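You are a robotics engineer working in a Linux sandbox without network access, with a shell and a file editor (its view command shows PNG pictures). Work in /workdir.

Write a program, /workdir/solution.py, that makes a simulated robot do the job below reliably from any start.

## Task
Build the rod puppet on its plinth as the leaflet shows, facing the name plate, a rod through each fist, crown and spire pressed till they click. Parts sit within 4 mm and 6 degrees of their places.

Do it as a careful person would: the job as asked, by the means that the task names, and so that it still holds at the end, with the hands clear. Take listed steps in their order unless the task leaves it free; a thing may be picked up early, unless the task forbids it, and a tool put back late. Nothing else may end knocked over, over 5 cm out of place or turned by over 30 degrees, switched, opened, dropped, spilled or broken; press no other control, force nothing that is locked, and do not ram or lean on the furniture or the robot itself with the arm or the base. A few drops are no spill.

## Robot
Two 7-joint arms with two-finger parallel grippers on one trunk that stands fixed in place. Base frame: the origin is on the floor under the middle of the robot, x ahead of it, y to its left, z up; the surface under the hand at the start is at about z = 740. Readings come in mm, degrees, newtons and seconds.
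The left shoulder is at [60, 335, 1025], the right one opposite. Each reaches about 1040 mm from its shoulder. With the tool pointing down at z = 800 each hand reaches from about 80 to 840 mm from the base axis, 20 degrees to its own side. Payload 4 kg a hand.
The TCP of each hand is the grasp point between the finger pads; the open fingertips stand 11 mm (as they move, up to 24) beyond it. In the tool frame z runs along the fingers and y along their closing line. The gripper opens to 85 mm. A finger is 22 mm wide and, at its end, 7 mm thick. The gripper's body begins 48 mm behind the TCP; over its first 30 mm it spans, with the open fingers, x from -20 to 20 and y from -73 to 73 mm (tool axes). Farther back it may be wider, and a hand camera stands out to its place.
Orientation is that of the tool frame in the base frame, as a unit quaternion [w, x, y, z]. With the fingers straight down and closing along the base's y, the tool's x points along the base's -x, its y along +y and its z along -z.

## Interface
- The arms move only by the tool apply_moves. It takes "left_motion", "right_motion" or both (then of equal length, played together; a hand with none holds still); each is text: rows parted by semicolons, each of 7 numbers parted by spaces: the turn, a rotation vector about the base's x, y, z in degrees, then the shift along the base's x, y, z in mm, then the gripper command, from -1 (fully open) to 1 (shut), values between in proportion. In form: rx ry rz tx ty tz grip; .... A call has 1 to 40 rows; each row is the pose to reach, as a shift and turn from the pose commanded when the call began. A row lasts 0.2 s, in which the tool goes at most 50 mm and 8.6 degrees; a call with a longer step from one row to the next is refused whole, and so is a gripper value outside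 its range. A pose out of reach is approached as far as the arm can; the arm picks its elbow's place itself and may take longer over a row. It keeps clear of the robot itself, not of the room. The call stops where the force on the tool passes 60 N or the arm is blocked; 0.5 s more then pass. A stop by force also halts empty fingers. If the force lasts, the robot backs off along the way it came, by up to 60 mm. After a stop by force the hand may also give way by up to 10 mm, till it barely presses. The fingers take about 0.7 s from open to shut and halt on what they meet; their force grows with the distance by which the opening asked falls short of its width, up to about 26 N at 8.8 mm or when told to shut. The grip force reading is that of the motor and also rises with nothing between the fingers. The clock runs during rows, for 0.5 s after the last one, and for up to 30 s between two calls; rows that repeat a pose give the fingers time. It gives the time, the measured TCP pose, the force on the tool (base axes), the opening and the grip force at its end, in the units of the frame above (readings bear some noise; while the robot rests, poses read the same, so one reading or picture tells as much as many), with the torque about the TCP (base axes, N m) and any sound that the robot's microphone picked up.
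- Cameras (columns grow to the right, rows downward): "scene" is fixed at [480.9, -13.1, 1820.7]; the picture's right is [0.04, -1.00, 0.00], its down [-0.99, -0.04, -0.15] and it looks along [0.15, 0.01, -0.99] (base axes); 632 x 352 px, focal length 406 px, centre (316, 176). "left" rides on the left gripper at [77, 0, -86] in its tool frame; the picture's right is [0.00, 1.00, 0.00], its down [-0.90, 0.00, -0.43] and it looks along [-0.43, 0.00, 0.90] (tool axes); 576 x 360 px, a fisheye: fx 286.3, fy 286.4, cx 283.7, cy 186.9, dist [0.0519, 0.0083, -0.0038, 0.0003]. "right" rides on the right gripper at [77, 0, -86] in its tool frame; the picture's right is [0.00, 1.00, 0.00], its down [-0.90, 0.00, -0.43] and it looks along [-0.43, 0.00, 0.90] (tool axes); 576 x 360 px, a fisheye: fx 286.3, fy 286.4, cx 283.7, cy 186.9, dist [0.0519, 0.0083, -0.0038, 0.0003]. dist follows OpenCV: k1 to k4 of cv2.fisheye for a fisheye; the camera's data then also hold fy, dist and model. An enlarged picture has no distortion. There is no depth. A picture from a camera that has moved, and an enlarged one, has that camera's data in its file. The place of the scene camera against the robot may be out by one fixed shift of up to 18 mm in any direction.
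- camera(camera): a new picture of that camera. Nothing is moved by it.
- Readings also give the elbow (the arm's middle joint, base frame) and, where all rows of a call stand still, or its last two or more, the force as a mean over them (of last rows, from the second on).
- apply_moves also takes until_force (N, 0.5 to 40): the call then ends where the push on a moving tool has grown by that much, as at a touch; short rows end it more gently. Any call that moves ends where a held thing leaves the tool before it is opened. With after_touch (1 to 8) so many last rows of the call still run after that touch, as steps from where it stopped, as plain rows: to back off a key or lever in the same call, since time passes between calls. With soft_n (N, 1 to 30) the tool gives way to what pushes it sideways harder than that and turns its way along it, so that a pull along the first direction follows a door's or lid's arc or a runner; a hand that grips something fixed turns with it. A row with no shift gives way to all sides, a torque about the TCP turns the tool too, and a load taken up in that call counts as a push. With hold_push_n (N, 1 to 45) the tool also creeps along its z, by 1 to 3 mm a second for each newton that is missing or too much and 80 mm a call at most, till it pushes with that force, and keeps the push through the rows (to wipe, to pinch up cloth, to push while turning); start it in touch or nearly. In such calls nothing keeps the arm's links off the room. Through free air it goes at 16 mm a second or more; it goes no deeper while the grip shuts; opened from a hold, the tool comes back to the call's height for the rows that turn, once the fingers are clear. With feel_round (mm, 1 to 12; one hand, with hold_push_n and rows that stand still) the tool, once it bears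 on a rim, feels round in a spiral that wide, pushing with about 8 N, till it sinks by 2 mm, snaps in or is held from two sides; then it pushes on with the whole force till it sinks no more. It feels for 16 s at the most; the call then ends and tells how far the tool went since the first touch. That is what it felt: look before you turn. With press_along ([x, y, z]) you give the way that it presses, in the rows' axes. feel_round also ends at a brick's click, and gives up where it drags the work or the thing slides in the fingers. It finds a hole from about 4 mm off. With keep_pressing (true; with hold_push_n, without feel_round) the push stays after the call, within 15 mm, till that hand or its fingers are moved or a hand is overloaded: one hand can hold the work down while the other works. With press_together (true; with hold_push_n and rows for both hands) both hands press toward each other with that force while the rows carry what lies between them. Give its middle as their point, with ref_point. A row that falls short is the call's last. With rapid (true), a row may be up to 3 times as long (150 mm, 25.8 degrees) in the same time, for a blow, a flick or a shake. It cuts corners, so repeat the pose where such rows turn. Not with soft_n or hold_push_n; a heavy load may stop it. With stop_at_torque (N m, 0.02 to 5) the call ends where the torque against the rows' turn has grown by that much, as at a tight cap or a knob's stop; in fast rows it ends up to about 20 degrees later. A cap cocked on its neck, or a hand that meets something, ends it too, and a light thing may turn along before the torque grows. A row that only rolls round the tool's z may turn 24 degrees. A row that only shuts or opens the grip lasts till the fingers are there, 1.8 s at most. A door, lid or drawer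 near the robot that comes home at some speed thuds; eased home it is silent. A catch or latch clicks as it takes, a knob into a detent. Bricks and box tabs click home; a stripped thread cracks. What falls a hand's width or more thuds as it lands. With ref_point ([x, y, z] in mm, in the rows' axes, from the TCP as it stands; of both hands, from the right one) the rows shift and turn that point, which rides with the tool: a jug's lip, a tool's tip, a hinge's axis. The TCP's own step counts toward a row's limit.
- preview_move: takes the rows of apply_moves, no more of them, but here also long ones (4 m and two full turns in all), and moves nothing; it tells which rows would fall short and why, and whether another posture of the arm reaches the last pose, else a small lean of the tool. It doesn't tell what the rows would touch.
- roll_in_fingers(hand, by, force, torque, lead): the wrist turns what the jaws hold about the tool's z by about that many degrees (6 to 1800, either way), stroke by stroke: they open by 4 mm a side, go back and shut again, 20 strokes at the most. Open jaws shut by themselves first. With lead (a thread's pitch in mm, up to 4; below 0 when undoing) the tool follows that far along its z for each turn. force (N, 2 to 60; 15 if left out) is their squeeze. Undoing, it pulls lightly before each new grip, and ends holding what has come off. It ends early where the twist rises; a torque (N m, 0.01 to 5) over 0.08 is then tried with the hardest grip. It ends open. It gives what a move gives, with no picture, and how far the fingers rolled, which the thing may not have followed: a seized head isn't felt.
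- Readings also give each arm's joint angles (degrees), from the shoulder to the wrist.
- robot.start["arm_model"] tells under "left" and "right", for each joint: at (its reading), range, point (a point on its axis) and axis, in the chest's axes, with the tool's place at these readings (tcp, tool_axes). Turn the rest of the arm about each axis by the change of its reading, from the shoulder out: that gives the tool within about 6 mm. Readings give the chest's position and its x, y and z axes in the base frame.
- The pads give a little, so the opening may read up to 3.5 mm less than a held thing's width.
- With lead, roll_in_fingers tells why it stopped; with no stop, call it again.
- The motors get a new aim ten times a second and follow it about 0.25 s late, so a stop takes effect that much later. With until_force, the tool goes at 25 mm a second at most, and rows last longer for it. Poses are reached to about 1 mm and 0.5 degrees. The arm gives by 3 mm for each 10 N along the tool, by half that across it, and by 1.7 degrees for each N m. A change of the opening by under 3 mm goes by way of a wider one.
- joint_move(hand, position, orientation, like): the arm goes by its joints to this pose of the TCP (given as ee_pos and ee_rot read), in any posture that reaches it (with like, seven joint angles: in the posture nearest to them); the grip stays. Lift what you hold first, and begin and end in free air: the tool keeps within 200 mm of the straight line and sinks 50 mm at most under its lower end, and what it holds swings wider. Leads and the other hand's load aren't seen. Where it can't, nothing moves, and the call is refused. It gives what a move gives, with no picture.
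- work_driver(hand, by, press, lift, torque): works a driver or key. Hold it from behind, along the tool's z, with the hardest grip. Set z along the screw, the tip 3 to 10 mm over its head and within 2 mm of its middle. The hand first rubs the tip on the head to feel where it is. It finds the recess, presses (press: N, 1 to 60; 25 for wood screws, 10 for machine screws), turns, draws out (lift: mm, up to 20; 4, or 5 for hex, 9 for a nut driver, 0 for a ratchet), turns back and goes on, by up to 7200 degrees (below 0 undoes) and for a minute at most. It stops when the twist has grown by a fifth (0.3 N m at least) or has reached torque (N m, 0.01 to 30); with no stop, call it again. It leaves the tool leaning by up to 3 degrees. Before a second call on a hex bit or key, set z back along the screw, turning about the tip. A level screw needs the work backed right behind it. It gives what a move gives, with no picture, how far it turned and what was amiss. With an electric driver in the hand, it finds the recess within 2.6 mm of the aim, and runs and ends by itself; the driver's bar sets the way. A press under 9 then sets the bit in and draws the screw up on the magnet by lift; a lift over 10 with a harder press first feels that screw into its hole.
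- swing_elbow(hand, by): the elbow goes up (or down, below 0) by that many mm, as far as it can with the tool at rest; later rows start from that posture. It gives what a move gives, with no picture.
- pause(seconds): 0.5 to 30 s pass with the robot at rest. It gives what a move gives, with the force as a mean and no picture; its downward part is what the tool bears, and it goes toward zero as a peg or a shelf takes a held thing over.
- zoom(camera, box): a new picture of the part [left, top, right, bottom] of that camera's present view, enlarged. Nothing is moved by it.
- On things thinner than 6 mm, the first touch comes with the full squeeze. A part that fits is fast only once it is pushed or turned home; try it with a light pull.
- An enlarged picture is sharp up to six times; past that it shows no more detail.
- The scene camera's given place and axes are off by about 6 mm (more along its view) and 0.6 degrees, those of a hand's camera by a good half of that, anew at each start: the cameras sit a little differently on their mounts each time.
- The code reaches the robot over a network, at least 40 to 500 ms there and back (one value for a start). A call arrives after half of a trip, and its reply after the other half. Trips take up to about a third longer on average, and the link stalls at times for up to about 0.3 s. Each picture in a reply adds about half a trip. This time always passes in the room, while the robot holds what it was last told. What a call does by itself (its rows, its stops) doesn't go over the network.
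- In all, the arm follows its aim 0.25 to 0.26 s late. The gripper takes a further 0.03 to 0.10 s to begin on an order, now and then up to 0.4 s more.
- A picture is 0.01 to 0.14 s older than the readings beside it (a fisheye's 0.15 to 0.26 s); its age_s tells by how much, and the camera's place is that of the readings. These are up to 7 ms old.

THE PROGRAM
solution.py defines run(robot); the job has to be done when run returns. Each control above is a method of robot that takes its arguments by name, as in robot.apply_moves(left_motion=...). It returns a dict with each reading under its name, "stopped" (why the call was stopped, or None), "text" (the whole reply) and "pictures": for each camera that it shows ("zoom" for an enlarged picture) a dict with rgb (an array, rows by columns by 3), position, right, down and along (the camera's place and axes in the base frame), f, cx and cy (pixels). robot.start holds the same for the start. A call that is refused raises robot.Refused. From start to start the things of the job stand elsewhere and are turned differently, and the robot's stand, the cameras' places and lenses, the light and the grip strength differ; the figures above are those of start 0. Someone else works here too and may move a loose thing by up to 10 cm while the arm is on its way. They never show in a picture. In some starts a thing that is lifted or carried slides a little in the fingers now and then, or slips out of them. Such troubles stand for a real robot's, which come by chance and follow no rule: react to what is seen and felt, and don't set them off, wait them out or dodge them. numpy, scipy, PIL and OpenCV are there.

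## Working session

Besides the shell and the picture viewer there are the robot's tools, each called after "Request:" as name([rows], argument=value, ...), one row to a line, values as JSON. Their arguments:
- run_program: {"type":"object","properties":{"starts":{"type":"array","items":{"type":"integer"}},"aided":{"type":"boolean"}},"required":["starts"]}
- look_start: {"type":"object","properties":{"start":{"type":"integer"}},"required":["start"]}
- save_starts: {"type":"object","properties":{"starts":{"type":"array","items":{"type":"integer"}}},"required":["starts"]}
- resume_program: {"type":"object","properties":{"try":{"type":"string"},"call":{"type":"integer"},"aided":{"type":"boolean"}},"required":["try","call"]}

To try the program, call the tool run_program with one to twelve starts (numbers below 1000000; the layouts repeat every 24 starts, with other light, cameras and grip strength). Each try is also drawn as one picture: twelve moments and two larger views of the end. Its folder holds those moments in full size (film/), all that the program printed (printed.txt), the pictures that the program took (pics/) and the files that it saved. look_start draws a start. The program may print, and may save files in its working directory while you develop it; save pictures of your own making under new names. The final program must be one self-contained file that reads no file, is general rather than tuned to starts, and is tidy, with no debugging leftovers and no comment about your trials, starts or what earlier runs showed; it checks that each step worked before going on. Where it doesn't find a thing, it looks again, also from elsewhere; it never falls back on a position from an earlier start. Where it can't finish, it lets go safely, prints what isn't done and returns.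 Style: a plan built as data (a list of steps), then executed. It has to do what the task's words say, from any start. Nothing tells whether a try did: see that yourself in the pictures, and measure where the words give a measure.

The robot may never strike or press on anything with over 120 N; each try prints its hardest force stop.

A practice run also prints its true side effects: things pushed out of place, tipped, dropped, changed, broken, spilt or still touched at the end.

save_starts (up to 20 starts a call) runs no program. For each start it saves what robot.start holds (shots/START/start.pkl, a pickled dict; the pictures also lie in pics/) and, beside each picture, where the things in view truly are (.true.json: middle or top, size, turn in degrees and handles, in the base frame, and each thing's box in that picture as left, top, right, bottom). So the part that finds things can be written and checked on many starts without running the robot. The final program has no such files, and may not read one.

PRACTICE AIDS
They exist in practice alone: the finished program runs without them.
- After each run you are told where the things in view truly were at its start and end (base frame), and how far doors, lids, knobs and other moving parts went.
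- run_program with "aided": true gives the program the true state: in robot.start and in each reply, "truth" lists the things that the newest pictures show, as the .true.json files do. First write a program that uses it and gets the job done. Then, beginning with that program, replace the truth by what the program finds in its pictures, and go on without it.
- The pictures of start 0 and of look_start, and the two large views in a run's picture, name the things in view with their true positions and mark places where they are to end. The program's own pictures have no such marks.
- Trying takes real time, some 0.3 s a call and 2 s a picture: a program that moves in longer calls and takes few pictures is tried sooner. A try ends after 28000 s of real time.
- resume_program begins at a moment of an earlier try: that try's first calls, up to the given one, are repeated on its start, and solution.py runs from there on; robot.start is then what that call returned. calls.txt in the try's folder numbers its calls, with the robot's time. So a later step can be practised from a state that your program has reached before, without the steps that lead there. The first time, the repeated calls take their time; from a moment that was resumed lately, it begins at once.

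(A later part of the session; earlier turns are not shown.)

View /workdir/dev/t.png

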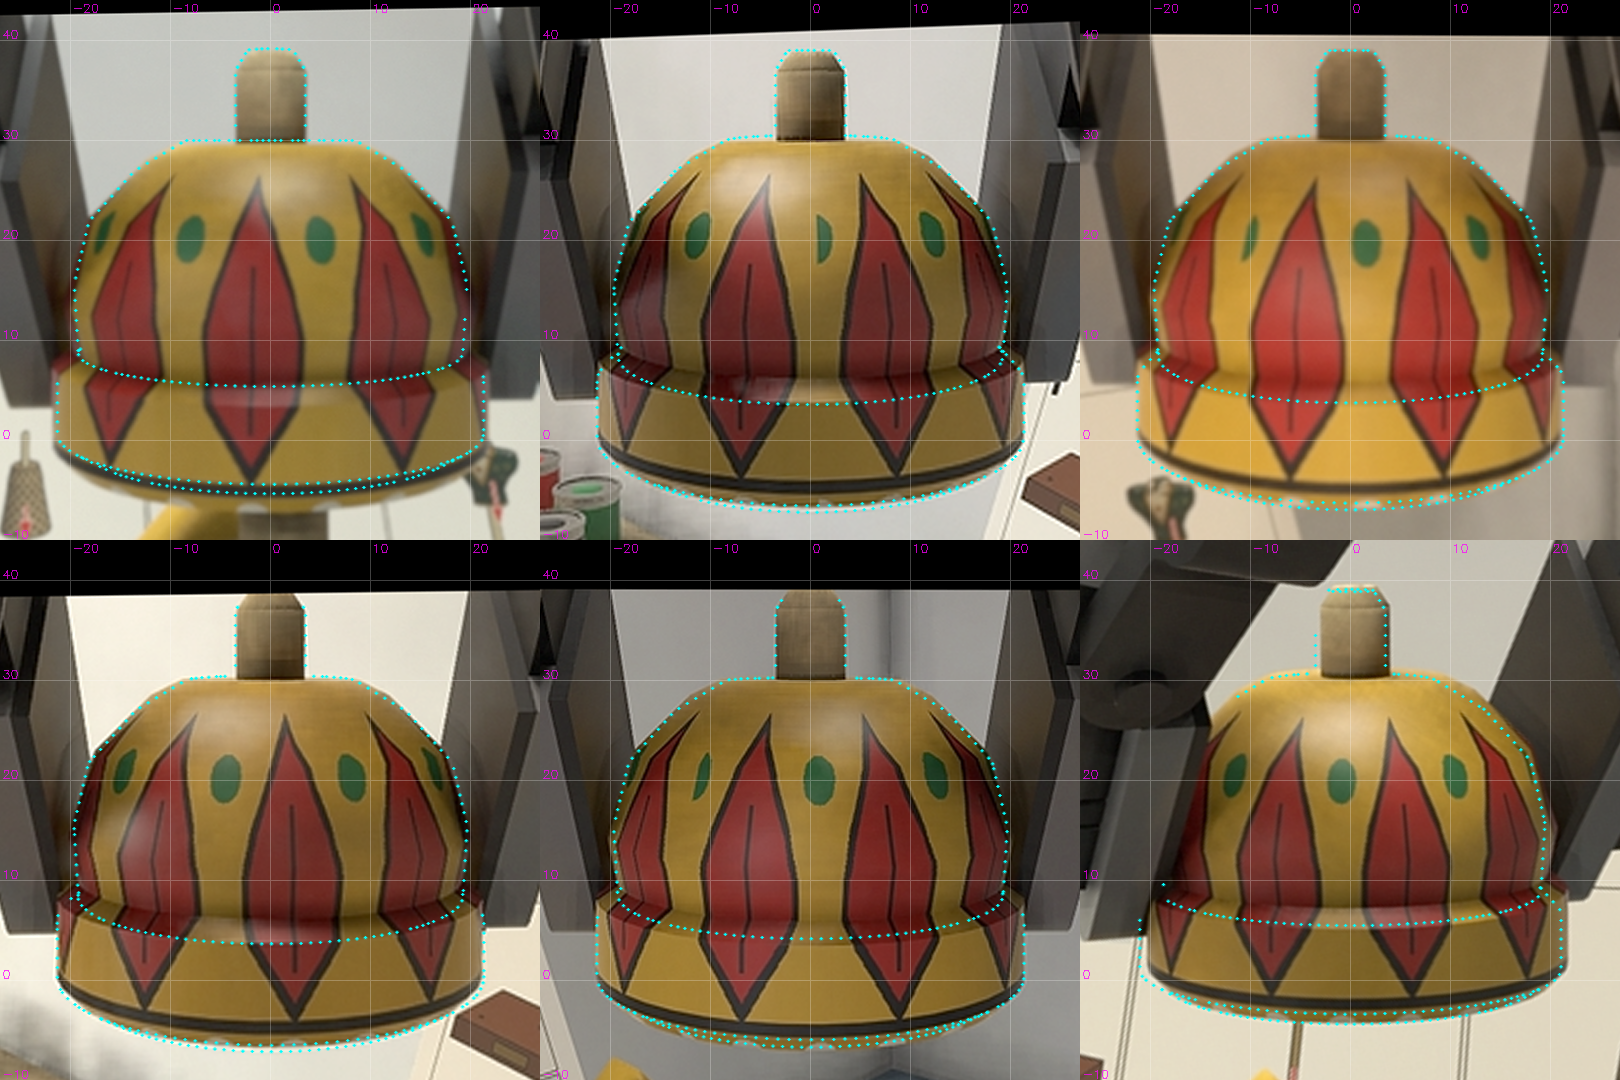

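```bash
cd /workdir && cat src/25_models.py && cat dev/build.sh dev/dev.json
```

```text
# The puppet's frame has its origin on the plinth at the centre hole and its back towards +y.  A part's
# origin is where it rests on the part below: the foot of its bore or the root of its tenon.

SHOULDER, ELBOW, FIST = np.array([28, 0, 53.2]), np.array([44, 0, -30.0]), np.array([0, -50, 0.0])
WING_SLOT = np.array([0, 30, 39.8])
TRAY_HEIGHT = 20.0

PLINTH_HOLES = np.array([(0, 0, 0, 5.4), (72, -50, 0, 3.5), (-72, -50, 0, 3.5)])
PLINTH = Shape([block(0, -14, 98, 66, -30, 0, BROWN), block(0, -80, 28, 0.4, -23.5, -6.5, GOLD | CANE | BLACK)],
               [hole(CIRCLE, *row) for row in PLINTH_HOLES], cell=2)

CENTRE_ROD = Shape([lathe([(0, 3.4), (3, 4.9), (221, 4.9), (224, 3.4)], CANE)])

HAND_ROD = Shape([lathe([(0, 1.5), (3, 3), (179, 3)], CANE),
                  lathe([(177.3, 4.2), (179.2, 6.5), (196.7, 6.5), (201, 3)], RED)])

SKIRT = Shape([lathe([(0, 33), (2, 34), (30, 29.5), (93, 20.1), (95, 19.3)], WHITE | WOOD | CANE | BROWN)],
              [hole(CIRCLE, 0, 0, 95, 5.6), hole(CIRCLE, 0, 0, 0, 5.6, facing=-1)])

BELT = Shape([lathe([(0, 19.1), (2, 21.1), (12, 21.1), (14, 19.1)], RED)],
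             [hole(CIRCLE, 0, 0, 14, 5.4), hole(CIRCLE, 0, 0, 0, 5.4, facing=-1)])

COLLAR = Shape([lathe([(0, 16.2), (0.7, 16.8), (8, 16.8), (11, 13)], GOLD)],
               [hole(CIRCLE, 0, 0, 11, 5.4), hole(CIRCLE, 0, 0, 0, 5.4, facing=-1)])

TORSO = Shape([stack(np.sign(CIRCLE) * abs(CIRCLE) ** 0.82,
                     [(0, 17, 13), (8, 16.7, 12.7), (16, 17.8, 12.8), (23, 22.1, 13.7), (29, 27.4, 14.5),
                      (35, 33.9, 15.1), (42, 37.6, 15.3), (48, 37.8, 14.4), (52.5, 37.1, 13.2),
                      (SHOULDER[2], 36.5, 12.6)],
                     lambda x, y, z: np.where((y < 0) & (z - 2 * abs(x) > 22), GREEN | WHITE | GOLD, GREEN)),
               lathe([(52, 13), (59.3, 13), (60, 12.5)], GREEN | WHITE),
               block(0, 23.5, 10, 13.5, 22, WING_SLOT[2], GREEN)],
              [hole(CIRCLE, 0, 0, 60, 5.4), hole(CIRCLE, 0, 0, 0, 5.4, facing=-1), hole(SQUARE, *WING_SLOT, 6.5, 3.2),
               hole(SQUARE, *SHOULDER, 3.4), hole(SQUARE, *SHOULDER * [-1, 1, 1], 3.4)])

_wing_half = np.array([(13.4, 0), (20.6, 4), (29.3, 11), (35.2, 19), (40.7, 29), (44.3, 39), (45.1, 49), (43.5, 52.3),
                       (41.3, 53.3), (36, 54), (33.4, 58.4), (32.7, 63), (31, 68), (29, 68.9), (24, 68), (16.5, 73),
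                       (13.3, 78), (6.7, 86)])
WING = Shape([stack(np.vstack([_wing_half, [0, 92.3], _wing_half[::-1] * [-1, 1]]) - [0, 40],
                    [(-4, 0.975), (-3.7, 0.993), (-2.9, 1), (2.9, 1), (3.7, 0.993), (4, 0.975)],
                    [GOLD | RED | GREEN] + [GOLD] * 3 + [GOLD | RED | GREEN], pose([0, 0, 40], rot(X * 90))),
              tenon(6, 2.5, 14)])


def _hair(x, y, z):
    hairline = np.interp(z, [14, 16, 20, 30, 42, 48, 52], [220, 132, 107, 85, 68, 47, -40])
    beyond = np.degrees(np.arctan2(abs(x), -y)) - hairline
    return np.where(beyond > -8, BLACK, 0) | np.where((beyond < 8) | (z > 56.5), WHITE, 0)


_skull = stack(CIRCLE, [(0, 9.7), (0.5, 10), (11, 10), (14, 10.2, 12.2, -1.8), (17, 11.1, 14.4, -3),
                        (21, 13.2, 18.4, -1.5), (27, 16, 20.3, 0.8), (34, 17.8, 20.2, 2), (41, 18.2, 19.9, 1),
                        (48, 17.8, 18.9, 0.5), (53, 16.3, 17.5, 0.3), (56, 14.8, 16, 0.1)], _hair)
_features = [[(0, 50.2), (25, 48.5), (47, 48), (60, 45.5), (68, 41), (72, 33), (76, 30)],
             [(102, 27), (107, 20), (132, 16), (180, 15)],
             [(11, 36), (21, 38.3), (32, 39.4), (57, 39.6), (42, 36.3), (27, 35.2), (11, 36)],
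             [(0, 22.8), (15, 23), (36, 22.4), (28, 20), (15, 18.6), (0, 18.4)]]
HEAD = Shape([_skull,
              limb([0, -17.8, 37], [0, -24.9, 27.2], 2, 2.4, WHITE),
              *(limb([x, 3.3, 33], [x, 3.3, 26.8], 3, 3, BLACK | GOLD) for x in (-16.6, 16.6)),
              lathe([(55, 4.5), (64, 4.5), (66, 3.2)], WOOD)],
             [hole(CIRCLE, 0, 0, 0, 5.3, facing=-1),
              *(paint(_skull, np.multiply(line, [side, 1])) for side in (-1, 1) for line in _features)])

CROWN = Shape([lathe([(0, 18.5), (1.5, 21), (7, 21), (9.2, 19), (16, 19.4), (22, 18), (27, 13.5), (30, 8.5)],
                     [GOLD] + [GOLD | RED] * 5 + [GOLD]),
               lathe([(29, 3.5), (37, 3.5), (39, 2.3)], WOOD)],
              [hole(CIRCLE, 0, 0, 0, 4.8, facing=-1)])

SPIRE = Shape([lathe([(0, 9), (10, 9), (12.5, 6.4), (17, 7.4), (24, 4.3), (32, 1.1)], RED)])

UPPER_ARM = Shape([flat_below(limb([0, 0, 4.8], [17.2, 0, 4.4], 7.8, 7, GREEN)),
                   limb([17.2, 0, 4.4], [21.7, 0, -11], 7, 6.2, GREEN),
                   lathe(drum(-17, -11, 7.7, 1), GOLD, x=22.3),
                   limb([23.2, 0, -17], [28.1, 0, -37.7], 6, 6.1, WHITE),
                   limb([28.1, 0, -37.7], [38, 0, -37.7], 6.1, 5.4, WHITE),
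                   lathe(drum(ELBOW[2] - 15, ELBOW[2], 8.5, 1.3), WHITE, x=ELBOW[0]),
                   tenon(3, 3, 14)],
                  [hole(SQUARE, *ELBOW, 3.4), hole(SQUARE, *ELBOW - 15 * Z, 3.4, facing=-1)])

FOREARM = Shape([lathe(drum(0, 13, 8, 2), WHITE),
                 limb([0, -2, 6.5], [0, -40, 6.5], 6.3, 4.7, WHITE),
                 stack(CIRCLE, drum(33, 38.7, 6.2, 1), GOLD, pose([0, 0, 6.5], rot(X * 90))),
                 lathe(drum(1.5, 11.5, 9, 2.3), WHITE, y=FIST[1]),
                 *(limb([3.9 * k, -58, 7.2], [4.4 * k, 3.7 * abs(k) - 66.5, 9], 2, 1.5, WHITE)
                   for k in (-1.2, -0.4, 0.4, 1.2)),
                 tenon(3, 3, 14)],
                [hole(CIRCLE, *FIST + 11.5 * Z, 5.2), hole(CIRCLE, *FIST + 1.5 * Z, 5.2, facing=-1)])

BODY_TRAY = Shape([block(0, 0, 115, 70, 0, TRAY_HEIGHT, WOOD),
                   lathe([(19, 13), (62, 13), (62, 5.6), (TRAY_HEIGHT, 5.6)], WOOD, 85, 42)], cell=2)

LIMB_TRAY = Shape([block(0, 0, 115, 85, 0, TRAY_HEIGHT, WOOD),
                   *(lathe([(19, 10), (59, 10), (59, 3.6), (TRAY_HEIGHT, 3.6)], WOOD, x, 62) for x in (-85, -20)),
                   *(stack(SQUARE, [(19, 7), (top, 7), (top, 3.5), (top - 15, 3.5)], WOOD, pose([x, y, 0]))
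                     for x, y, top in ((-85, 0, 37.5), (-25, 0, 37.5), (38, 45, 72), (38, -35, 72)))], cell=1.5)

LEAFLET = Shape([stack(np.array([(0, 0), (210, 0), (150, 263), (0, 6.0)]), [(-210, 1), (210, 1)], WHITE,
                       pose(rotation=np.stack([Y, Z, X], 1)))], cell=5)

# The places for the parts on their trays.
HOMES = {CENTRE_ROD: (BODY_TRAY, [(85, 42, 20)]), TORSO: (BODY_TRAY, [(-61, -37, 20)]),
         WING: (BODY_TRAY, [(-65, 42, 20)]), HEAD: (BODY_TRAY, [(44, -38, 20)]),
         HAND_ROD: (LIMB_TRAY, [(-85, 62, 20), (-20, 62, 20)]),
         FOREARM: (LIMB_TRAY, [(-85, 0, 37.5), (-25, 0, 37.5)]),
         UPPER_ARM: (LIMB_TRAY, [(38, 45, 72), (38, -35, 72)])}
#!/bin/bash
# usage: dev/build.sh [tail.py ...]
cd /workdir; cat src/*.py "$@" > solution.py; python3 -m py_compile solution.py && wc -l solution.py
{"attempts":7}
```

```bash
cd /workdir && cat src/20_shapes.py && cat dev/bench.py dev/t51.py
```

```text
# ------------------------------------------------------------------------------- models of the things

TABLE_Z = 740.0
BLUE, WOOD, RED, GOLD, GREEN, WHITE, BLACK, BROWN, CANE, SEEN = (1 << i for i in range(10))

_angles = np.linspace(0, 2 * np.pi, 48, endpoint=False)
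CIRCLE = np.stack([np.cos(_angles), np.sin(_angles)], 1)
SQUARE = np.array([[1, 1], [-1, 1], [-1, -1], [1, -1.0]])


def stack(section, levels, colour, at=np.eye(4)):
    """A solid of scaled copies of a section.  A level is (z, half width[, half depth[, y]]).  The colour
    is one for all, one for each band between levels, or a function of x, y and z."""
    levels = np.array([(*level, level[-1], 0)[:4] if len(level) == 2 else (*level, 0)[:4] for level in levels], float)
    levels = np.vstack([levels[0] * [1, 0, 0, 1], levels, levels[-1] * [1, 0, 0, 1]])
    rings = levels[:, None, :1] * Z + levels[:, None, 3:] * Y + (section * levels[:, None, 1:3]) @ [X, Y]
    if callable(colour):
        return place(at, rings), colour(*np.moveaxis(rings[:-1] + rings[1:], -1, 0) / 2)
    bands = np.pad(np.broadcast_to(colour, len(levels) - 3), 1, "edge")
    return place(at, rings), np.repeat(bands[:, None], len(section), 1)


def lathe(levels, colour, x=0.0, y=0.0):
    return stack(CIRCLE, levels, colour, pose([x, y, 0]))


def block(x, y, half_x, half_y, bottom, top, colour):
    return stack(SQUARE, [(bottom, half_x, half_y), (top, half_x, half_y)], colour, pose([x, y, 0]))


def limb(a, b, radius_a, radius_b, colour):
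    """A tapered rod with round ends."""
    a, b = np.array(a, float), np.array(b, float)
    arc = np.radians([80, 60, 40, 20, 0])
    levels = [(-radius_a * np.sin(t), radius_a * np.cos(t)) for t in arc]
    levels += [(norm(b - a) + radius_b * np.sin(t), radius_b * np.cos(t)) for t in arc[::-1]]
    return stack(CIRCLE[::2], levels, colour, pose(a, rot(swing(Z, unit(b - a)))))


def flat_below(solid):
    return np.maximum(solid[0], [-np.inf, -np.inf, 0]), solid[1]


def drum(bottom, top, radius, fillet):
    """Levels of a cylinder with rounded rims."""
    arc = np.radians([0, 30, 60, 90])
    return ([(bottom + fillet * (1 - np.cos(t)), radius - fillet * (1 - np.sin(t))) for t in arc]
            + [(top - fillet * (1 - np.cos(t)), radius - fillet * (1 - np.sin(t))) for t in arc[::-1]])


def tenon(half_x, half_y, length, colour=WOOD):
    return stack(SQUARE, [(-length, half_x - 1, half_y - 1), (2 - length, half_x, half_y), (1, half_x, half_y)], colour)


def hole(section, x, y, z, half_x, half_y=None, facing=1):
    """The rim of a hole in a level face that looks up (1) or down (-1)."""
    rim = np.c_[section * [half_x, half_y or half_x] + [x, y], np.full(len(section), z)]
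    return np.vstack([rim, rim[:1]]), np.tile(facing * Z, (len(rim), 1))


def paint(solid, spots):
    """A painted line on an upright solid of round section, through spots given as (degrees from its front, z)."""
    rings = solid[0][1:-1]
    spots = np.vstack([np.linspace(a, b, 4, endpoint=False) for a, b in zip(spots, spots[1:])] + [spots[-1]])
    cells = [np.interp(spots[:, 1], rings[:, 0, 2], np.arange(len(rings))), (spots[:, 0] - 90) / 7.5]
    line = np.stack([ndimage.map_coordinates(rings[..., k], cells, order=1, mode="grid-wrap") for k in range(3)], 1)
    return line, unit(line[1:] * [1, 1, 0])


class Shape:
    """A rigid thing's edges, coloured surface and distance field, in its own frame."""

    def __init__(self, solids, lines=(), cell=1.0):
        self.solids, self.lines, self.cell = solids, lines, cell
        corners = np.vstack([rings.reshape(-1, 3) for rings, _ in solids])
        self.low, self.high = corners.min(0), corners.max(0)
        self.centre = (self.low + self.high) / 2
        self.radius = norm(corners - self.centre, axis=1).max()
        self.bulk = ConvexHull(corners).area
        self.round = all(np.ptp(norm(rings[..., :2], axis=-1), axis=1).max() < 1e-6 and rings.shape[1] > 4
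                         for rings, _ in solids)
        self.landmarks = np.outer([self.low[2], self.high[2]], Z) if self.round else corners[::len(corners) // 11]

    @staticmethod
    def _faces(rings):
        after = np.roll(rings, -1, 1)
        return np.cross(after[1:] - rings[:-1], rings[1:] - after[:-1]) / 2

    @cached_property
    def edges(self):
        """Short pieces of edge: middle, run, the normals of both faces, whether it shows as a line
        inside the outline, and its colour."""
        found = []

        def add(a, b, n1, n2, colour, painted):
            colour, painted = (np.broadcast_to(v, a.shape[:-1]).ravel() for v in (colour, painted))
            a, b, n1, n2 = (v.reshape(-1, 3) for v in (a, b, n1, n2))
            bend = np.sum(n1 * n2, 1)
            keep = ((bend < 0.9999) | painted) & (norm(b - a, axis=1) > 1e-3)
            found.append(np.c_[a, b, n1, n2, (bend < 0.72) | painted, colour][keep])

        for rings, colours in self.solids:
            normals = unit(self._faces(rings))
            add(rings[1:-1], np.roll(rings, -1, 1)[1:-1], normals[:-1], normals[1:],
                colours[:-1] | colours[1:], (colours[:-1] & colours[1:] == 0).all(1, keepdims=True))
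            add(rings[:-1], rings[1:], np.roll(normals, 1, 1), normals, colours, False)
        for line, normals in self.lines:
            add(line[:-1], line[1:], normals, normals, 0, True)
        found = np.vstack(found)
        counts = np.ceil(norm(found[:, 3:6] - found[:, :3], axis=1) / self.cell).astype(int)
        share = np.concatenate([(np.arange(n) + 0.5) for n in counts])[:, None]
        found = np.repeat(found, counts, 0)
        run = (found[:, 3:6] - found[:, :3]) / np.repeat(counts, counts)[:, None]
        return (found[:, :3] + share * run, run, found[:, 6:9], found[:, 9:12],
                found[:, 12] > 0, found[:, 13].astype(int))

    @cached_property
    def _skin(self):
        """Random points, normals and colours, evenly and densely spread over every solid."""
        rng, rows = np.random.default_rng(0), []
        for rings, colours in self.solids:
            faces = self._faces(rings)
            area = norm(faces, axis=-1)
            picks = rng.choice(area.size, int(area.sum() * 9 / self.cell ** 2), p=area.ravel() / area.sum())
            i, j = np.divmod(picks, area.shape[1])
            k = (j + 1) % area.shape[1]
            w0, w1 = (norm(rings[n, k] - rings[n, j], axis=1) for n in (i, i + 1))
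            r, s = rng.random((2, len(i)))
            t = (r * (w0 + w1) / (w0 + np.sqrt(w0 ** 2 + r * (w1 ** 2 - w0 ** 2))))[:, None]
            near, far = ((1 - s[:, None]) * rings[n, j] + s[:, None] * rings[n, k] for n in (i, i + 1))
            rows.append(np.c_[(1 - t) * near + t * far, unit(faces[i, j]), colours[i, j]])
        return rng.permutation(np.vstack(rows))

    @cached_property
    def _field(self):
        origin = self.low - 12 * self.cell
        size = np.ceil((self.high - origin) / self.cell).astype(int) + 13
        points = self._skin[:, :3]
        cells = tuple(np.rint((points - origin) / self.cell).astype(int).T)
        owner = np.full(size, -1, np.int32)
        owner[cells] = np.arange(len(points))
        nearest = owner[tuple(ndimage.distance_transform_edt(owner < 0, return_distances=False, return_indices=True))]
        grid = origin + self.cell * np.moveaxis(np.indices(size), 0, -1)
        distance = norm(grid - points[nearest], axis=-1)
        distance[owner >= 0] = 0
        inside = ndimage.binary_erosion(ndimage.binary_fill_holes(owner >= 0), np.ones((3, 3, 3)))
        return origin, np.where(inside, -distance - self.cell, distance).astype(np.float32)

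    def distance(self, points):
        """Distance of points from the surface; negative inside."""
        origin, values = self._field
        cells = np.clip(np.rint((points - origin) / self.cell), 0, np.array(values.shape) - 1).astype(int)
        near = values[cells[..., 0], cells[..., 1], cells[..., 2]]
        beyond = norm(points - origin - cells * self.cell, axis=-1)
        return np.where(beyond > self.cell, np.hypot(near, beyond) + 0.3 * np.minimum(near, beyond), near)

    @cached_property
    def surface(self):
        """Points, normals and colours of the outer surface, in random order."""
        skin = self._skin[:20000]
        skin = skin[self.distance(skin[:, :3]) > -0.5]
        return skin[:, :3], skin[:, 3:6], skin[:, 6].astype(int)

    @cached_property
    def cloud(self):
        """Surface points about 4 mm apart."""
        points = self.surface[0]
        return points[np.unique(np.rint(points / (4 * self.cell)), axis=0, return_index=True)[1]]

# refits recorded looks with a load, keeping the hold from look to look.  usage: bench.py TAG RUN...
from t38 import *
import lib
def rel(d,x):
    near=[t for t in d['truth'] if globals().get(NAMES.get(t['name'],'')) is x.shape];t=min(near,key=lambda t:norm(x.centre-t['centre']))
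    return x.centre-t['centre'],abs(angle(x.pose[:3,2],Z)-t['tilt']),0 if x.shape.round or t['tilt']>20 else abs(wrap(np.degrees(np.arctan2(x.pose[1,0],x.pose[0,0]))-t['yaw']))
def wrap(a): return (a+180)%360-180
def run_bench(run,only=None,seek=True):
    L=open(f'runs/{run}/log.txt').read();rows=[];hold=None;last=0
    for n in range(1,len(glob.glob(f'runs/{run}/looks/*'))+1):
        if only and n not in only: continue
        d=pickle.load(open(f'runs/{run}/looks/{n:03}.pkl','rb'))
        if 'loads' not in d or not any(x in d['spreads'] for x in d['loads'].values()): continue
        b,V,d=look_scene(run,n);sc=b.scene;h=next(h for h in b.hands if h.load and h.load.name in d['spreads']);part=h.load
        at=L.index(f'look {n}:');seg=L[last:at];last=at
        if hold is not None and '> grip' not in seg: h.hold=hold;part.pose=h.tool@hold
        else: h.measured=None
        names=list(d['spreads']);sp={b.bodies[k]:r for k,r in d['spreads'].items()};mate=b.bodies[names[1]] if len(names)>1 else None
        scale=norm(sp[part][3:],2)/norm(in_hand(h)[3:],2);t=time.time();T=part.pose
        if mate: sp={part:sp[part],**b.anchors(mate,min(scale,1))}
        finds=[];weigh=Evidence.weigh
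        def spy(s,body,poses,*a):
            f=weigh(s,body,poses,*a)
            if f.pose is not None:
                e,ti,ya=rel(d,Body('',body.shape,f.pose));finds.append(dict(q=f.quality,m=f.match,c=f.colour,e=e,a=max(ti,ya),way=norm(place(f.pose-T,body.shape.landmarks),axis=1).mean(),spans=h.spans(body.shape,f.pose)))
            return f
        Evidence.weigh=spy;e0=rel(d,part)
        if scale>.9 and seek: sc.seek_load(h,V)
        Evidence.weigh=weigh
        slid=part.pose is not T
        if len(names)>1: sp[part]=in_hand(h,min(scale,1))
        f=sc.locate(sp,V);hold=h.hold
        def err(poses):
            keep=[x.pose for x in sp]
            for x in (part,mate or part): x.pose=poses(x)
            e,ti,ya=rel(d,part);e=e-(rel(d,mate)[0] if mate else 0)
            for x,T in zip(sp,keep): x.pose=T
            return e,max(ti,ya)
        new,old=err(lambda x:x.pose),err(lambda x:d['after'][x.name])
        om=[float(re.search(rf'look {n}: {x.name} m=(\S+)',L).group(1)) if re.search(rf'look {n}: {x.name} m=',L) else 1 for x in(part,mate or part)]
        rows.append(dict(run=run,n=n,name=part.name,mate=mate and mate.name,new=new,old=old,m=[f[part].match,f[mate or part].match],om=om,slid=slid,finds=finds,e0=e0,t=time.time()-t))
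        if only: print(n,part.name,np.round(rows[-1]['m'],2),om,new,old,'SLID'*slid,f'{time.time()-t:.1f}s')
    return rows
if __name__=='__main__':
    if len(sys.argv)>3: run_bench(sys.argv[2],[int(a) for a in sys.argv[3].split(',')] if ',' in sys.argv[3] else range(*[int(a) for a in sys.argv[3].split('-')]))
    else:
        os.makedirs(f'/tmp/bench/{sys.argv[1]}',exist_ok=True);pickle.dump(run_bench(sys.argv[2]),open(f'/tmp/bench/{sys.argv[1]}/{sys.argv[2]}.pkl','wb'))
# views of a part, level and sharp, rectified on the plane through its axis
from t38 import *
name=sys.argv[1];out=[]
for run in sorted(glob.glob('runs/029*')+glob.glob('runs/030*')):
    L=open(run+'/log.txt').read()
    for n in map(int,re.findall(rf'look (\d+): {name} m=',L)):
        cams={k:Cam0(k) for k in('left','right')}
        for c in cams.values(): c.colour_table=np.full((64,64,64),1023,np.uint16)
        V,B,d=get_look(run,n,cams);x=Body(name,SHAPES[name],d['after'][name])
        for k,v in enumerate(V):
            e=v.eye-x.centre
            if len(outline(x,v,[x])[0])>230: out.append((run[5:],n,k,90-angle(e,Z),v.lens['f']/norm(e),norm(e),v,x))
out=[o for o in out if o[4]>4]
out.sort(key=lambda o:abs(o[3]));seen=set();ims=[]
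for r,n,k,el,res,dist,v,x in out:
    if (r,round(el/4)) in seen: continue
    seen.add((r,round(el/4)));print(r,n,k,round(el),round(res,1),round(dist))
    e=place(inv(x.pose),v.eye);u=unit(np.cross(Z,e));ims.append(rectify(v,x.pose,u,Z,box=(-27,27,-10,44),k=10,body=x))
    if len(ims)==6: break
cv2.imwrite('dev/t.png',np.vstack([np.hstack(ims[:3]),np.hstack(ims[3:])])[...,::-1])
```

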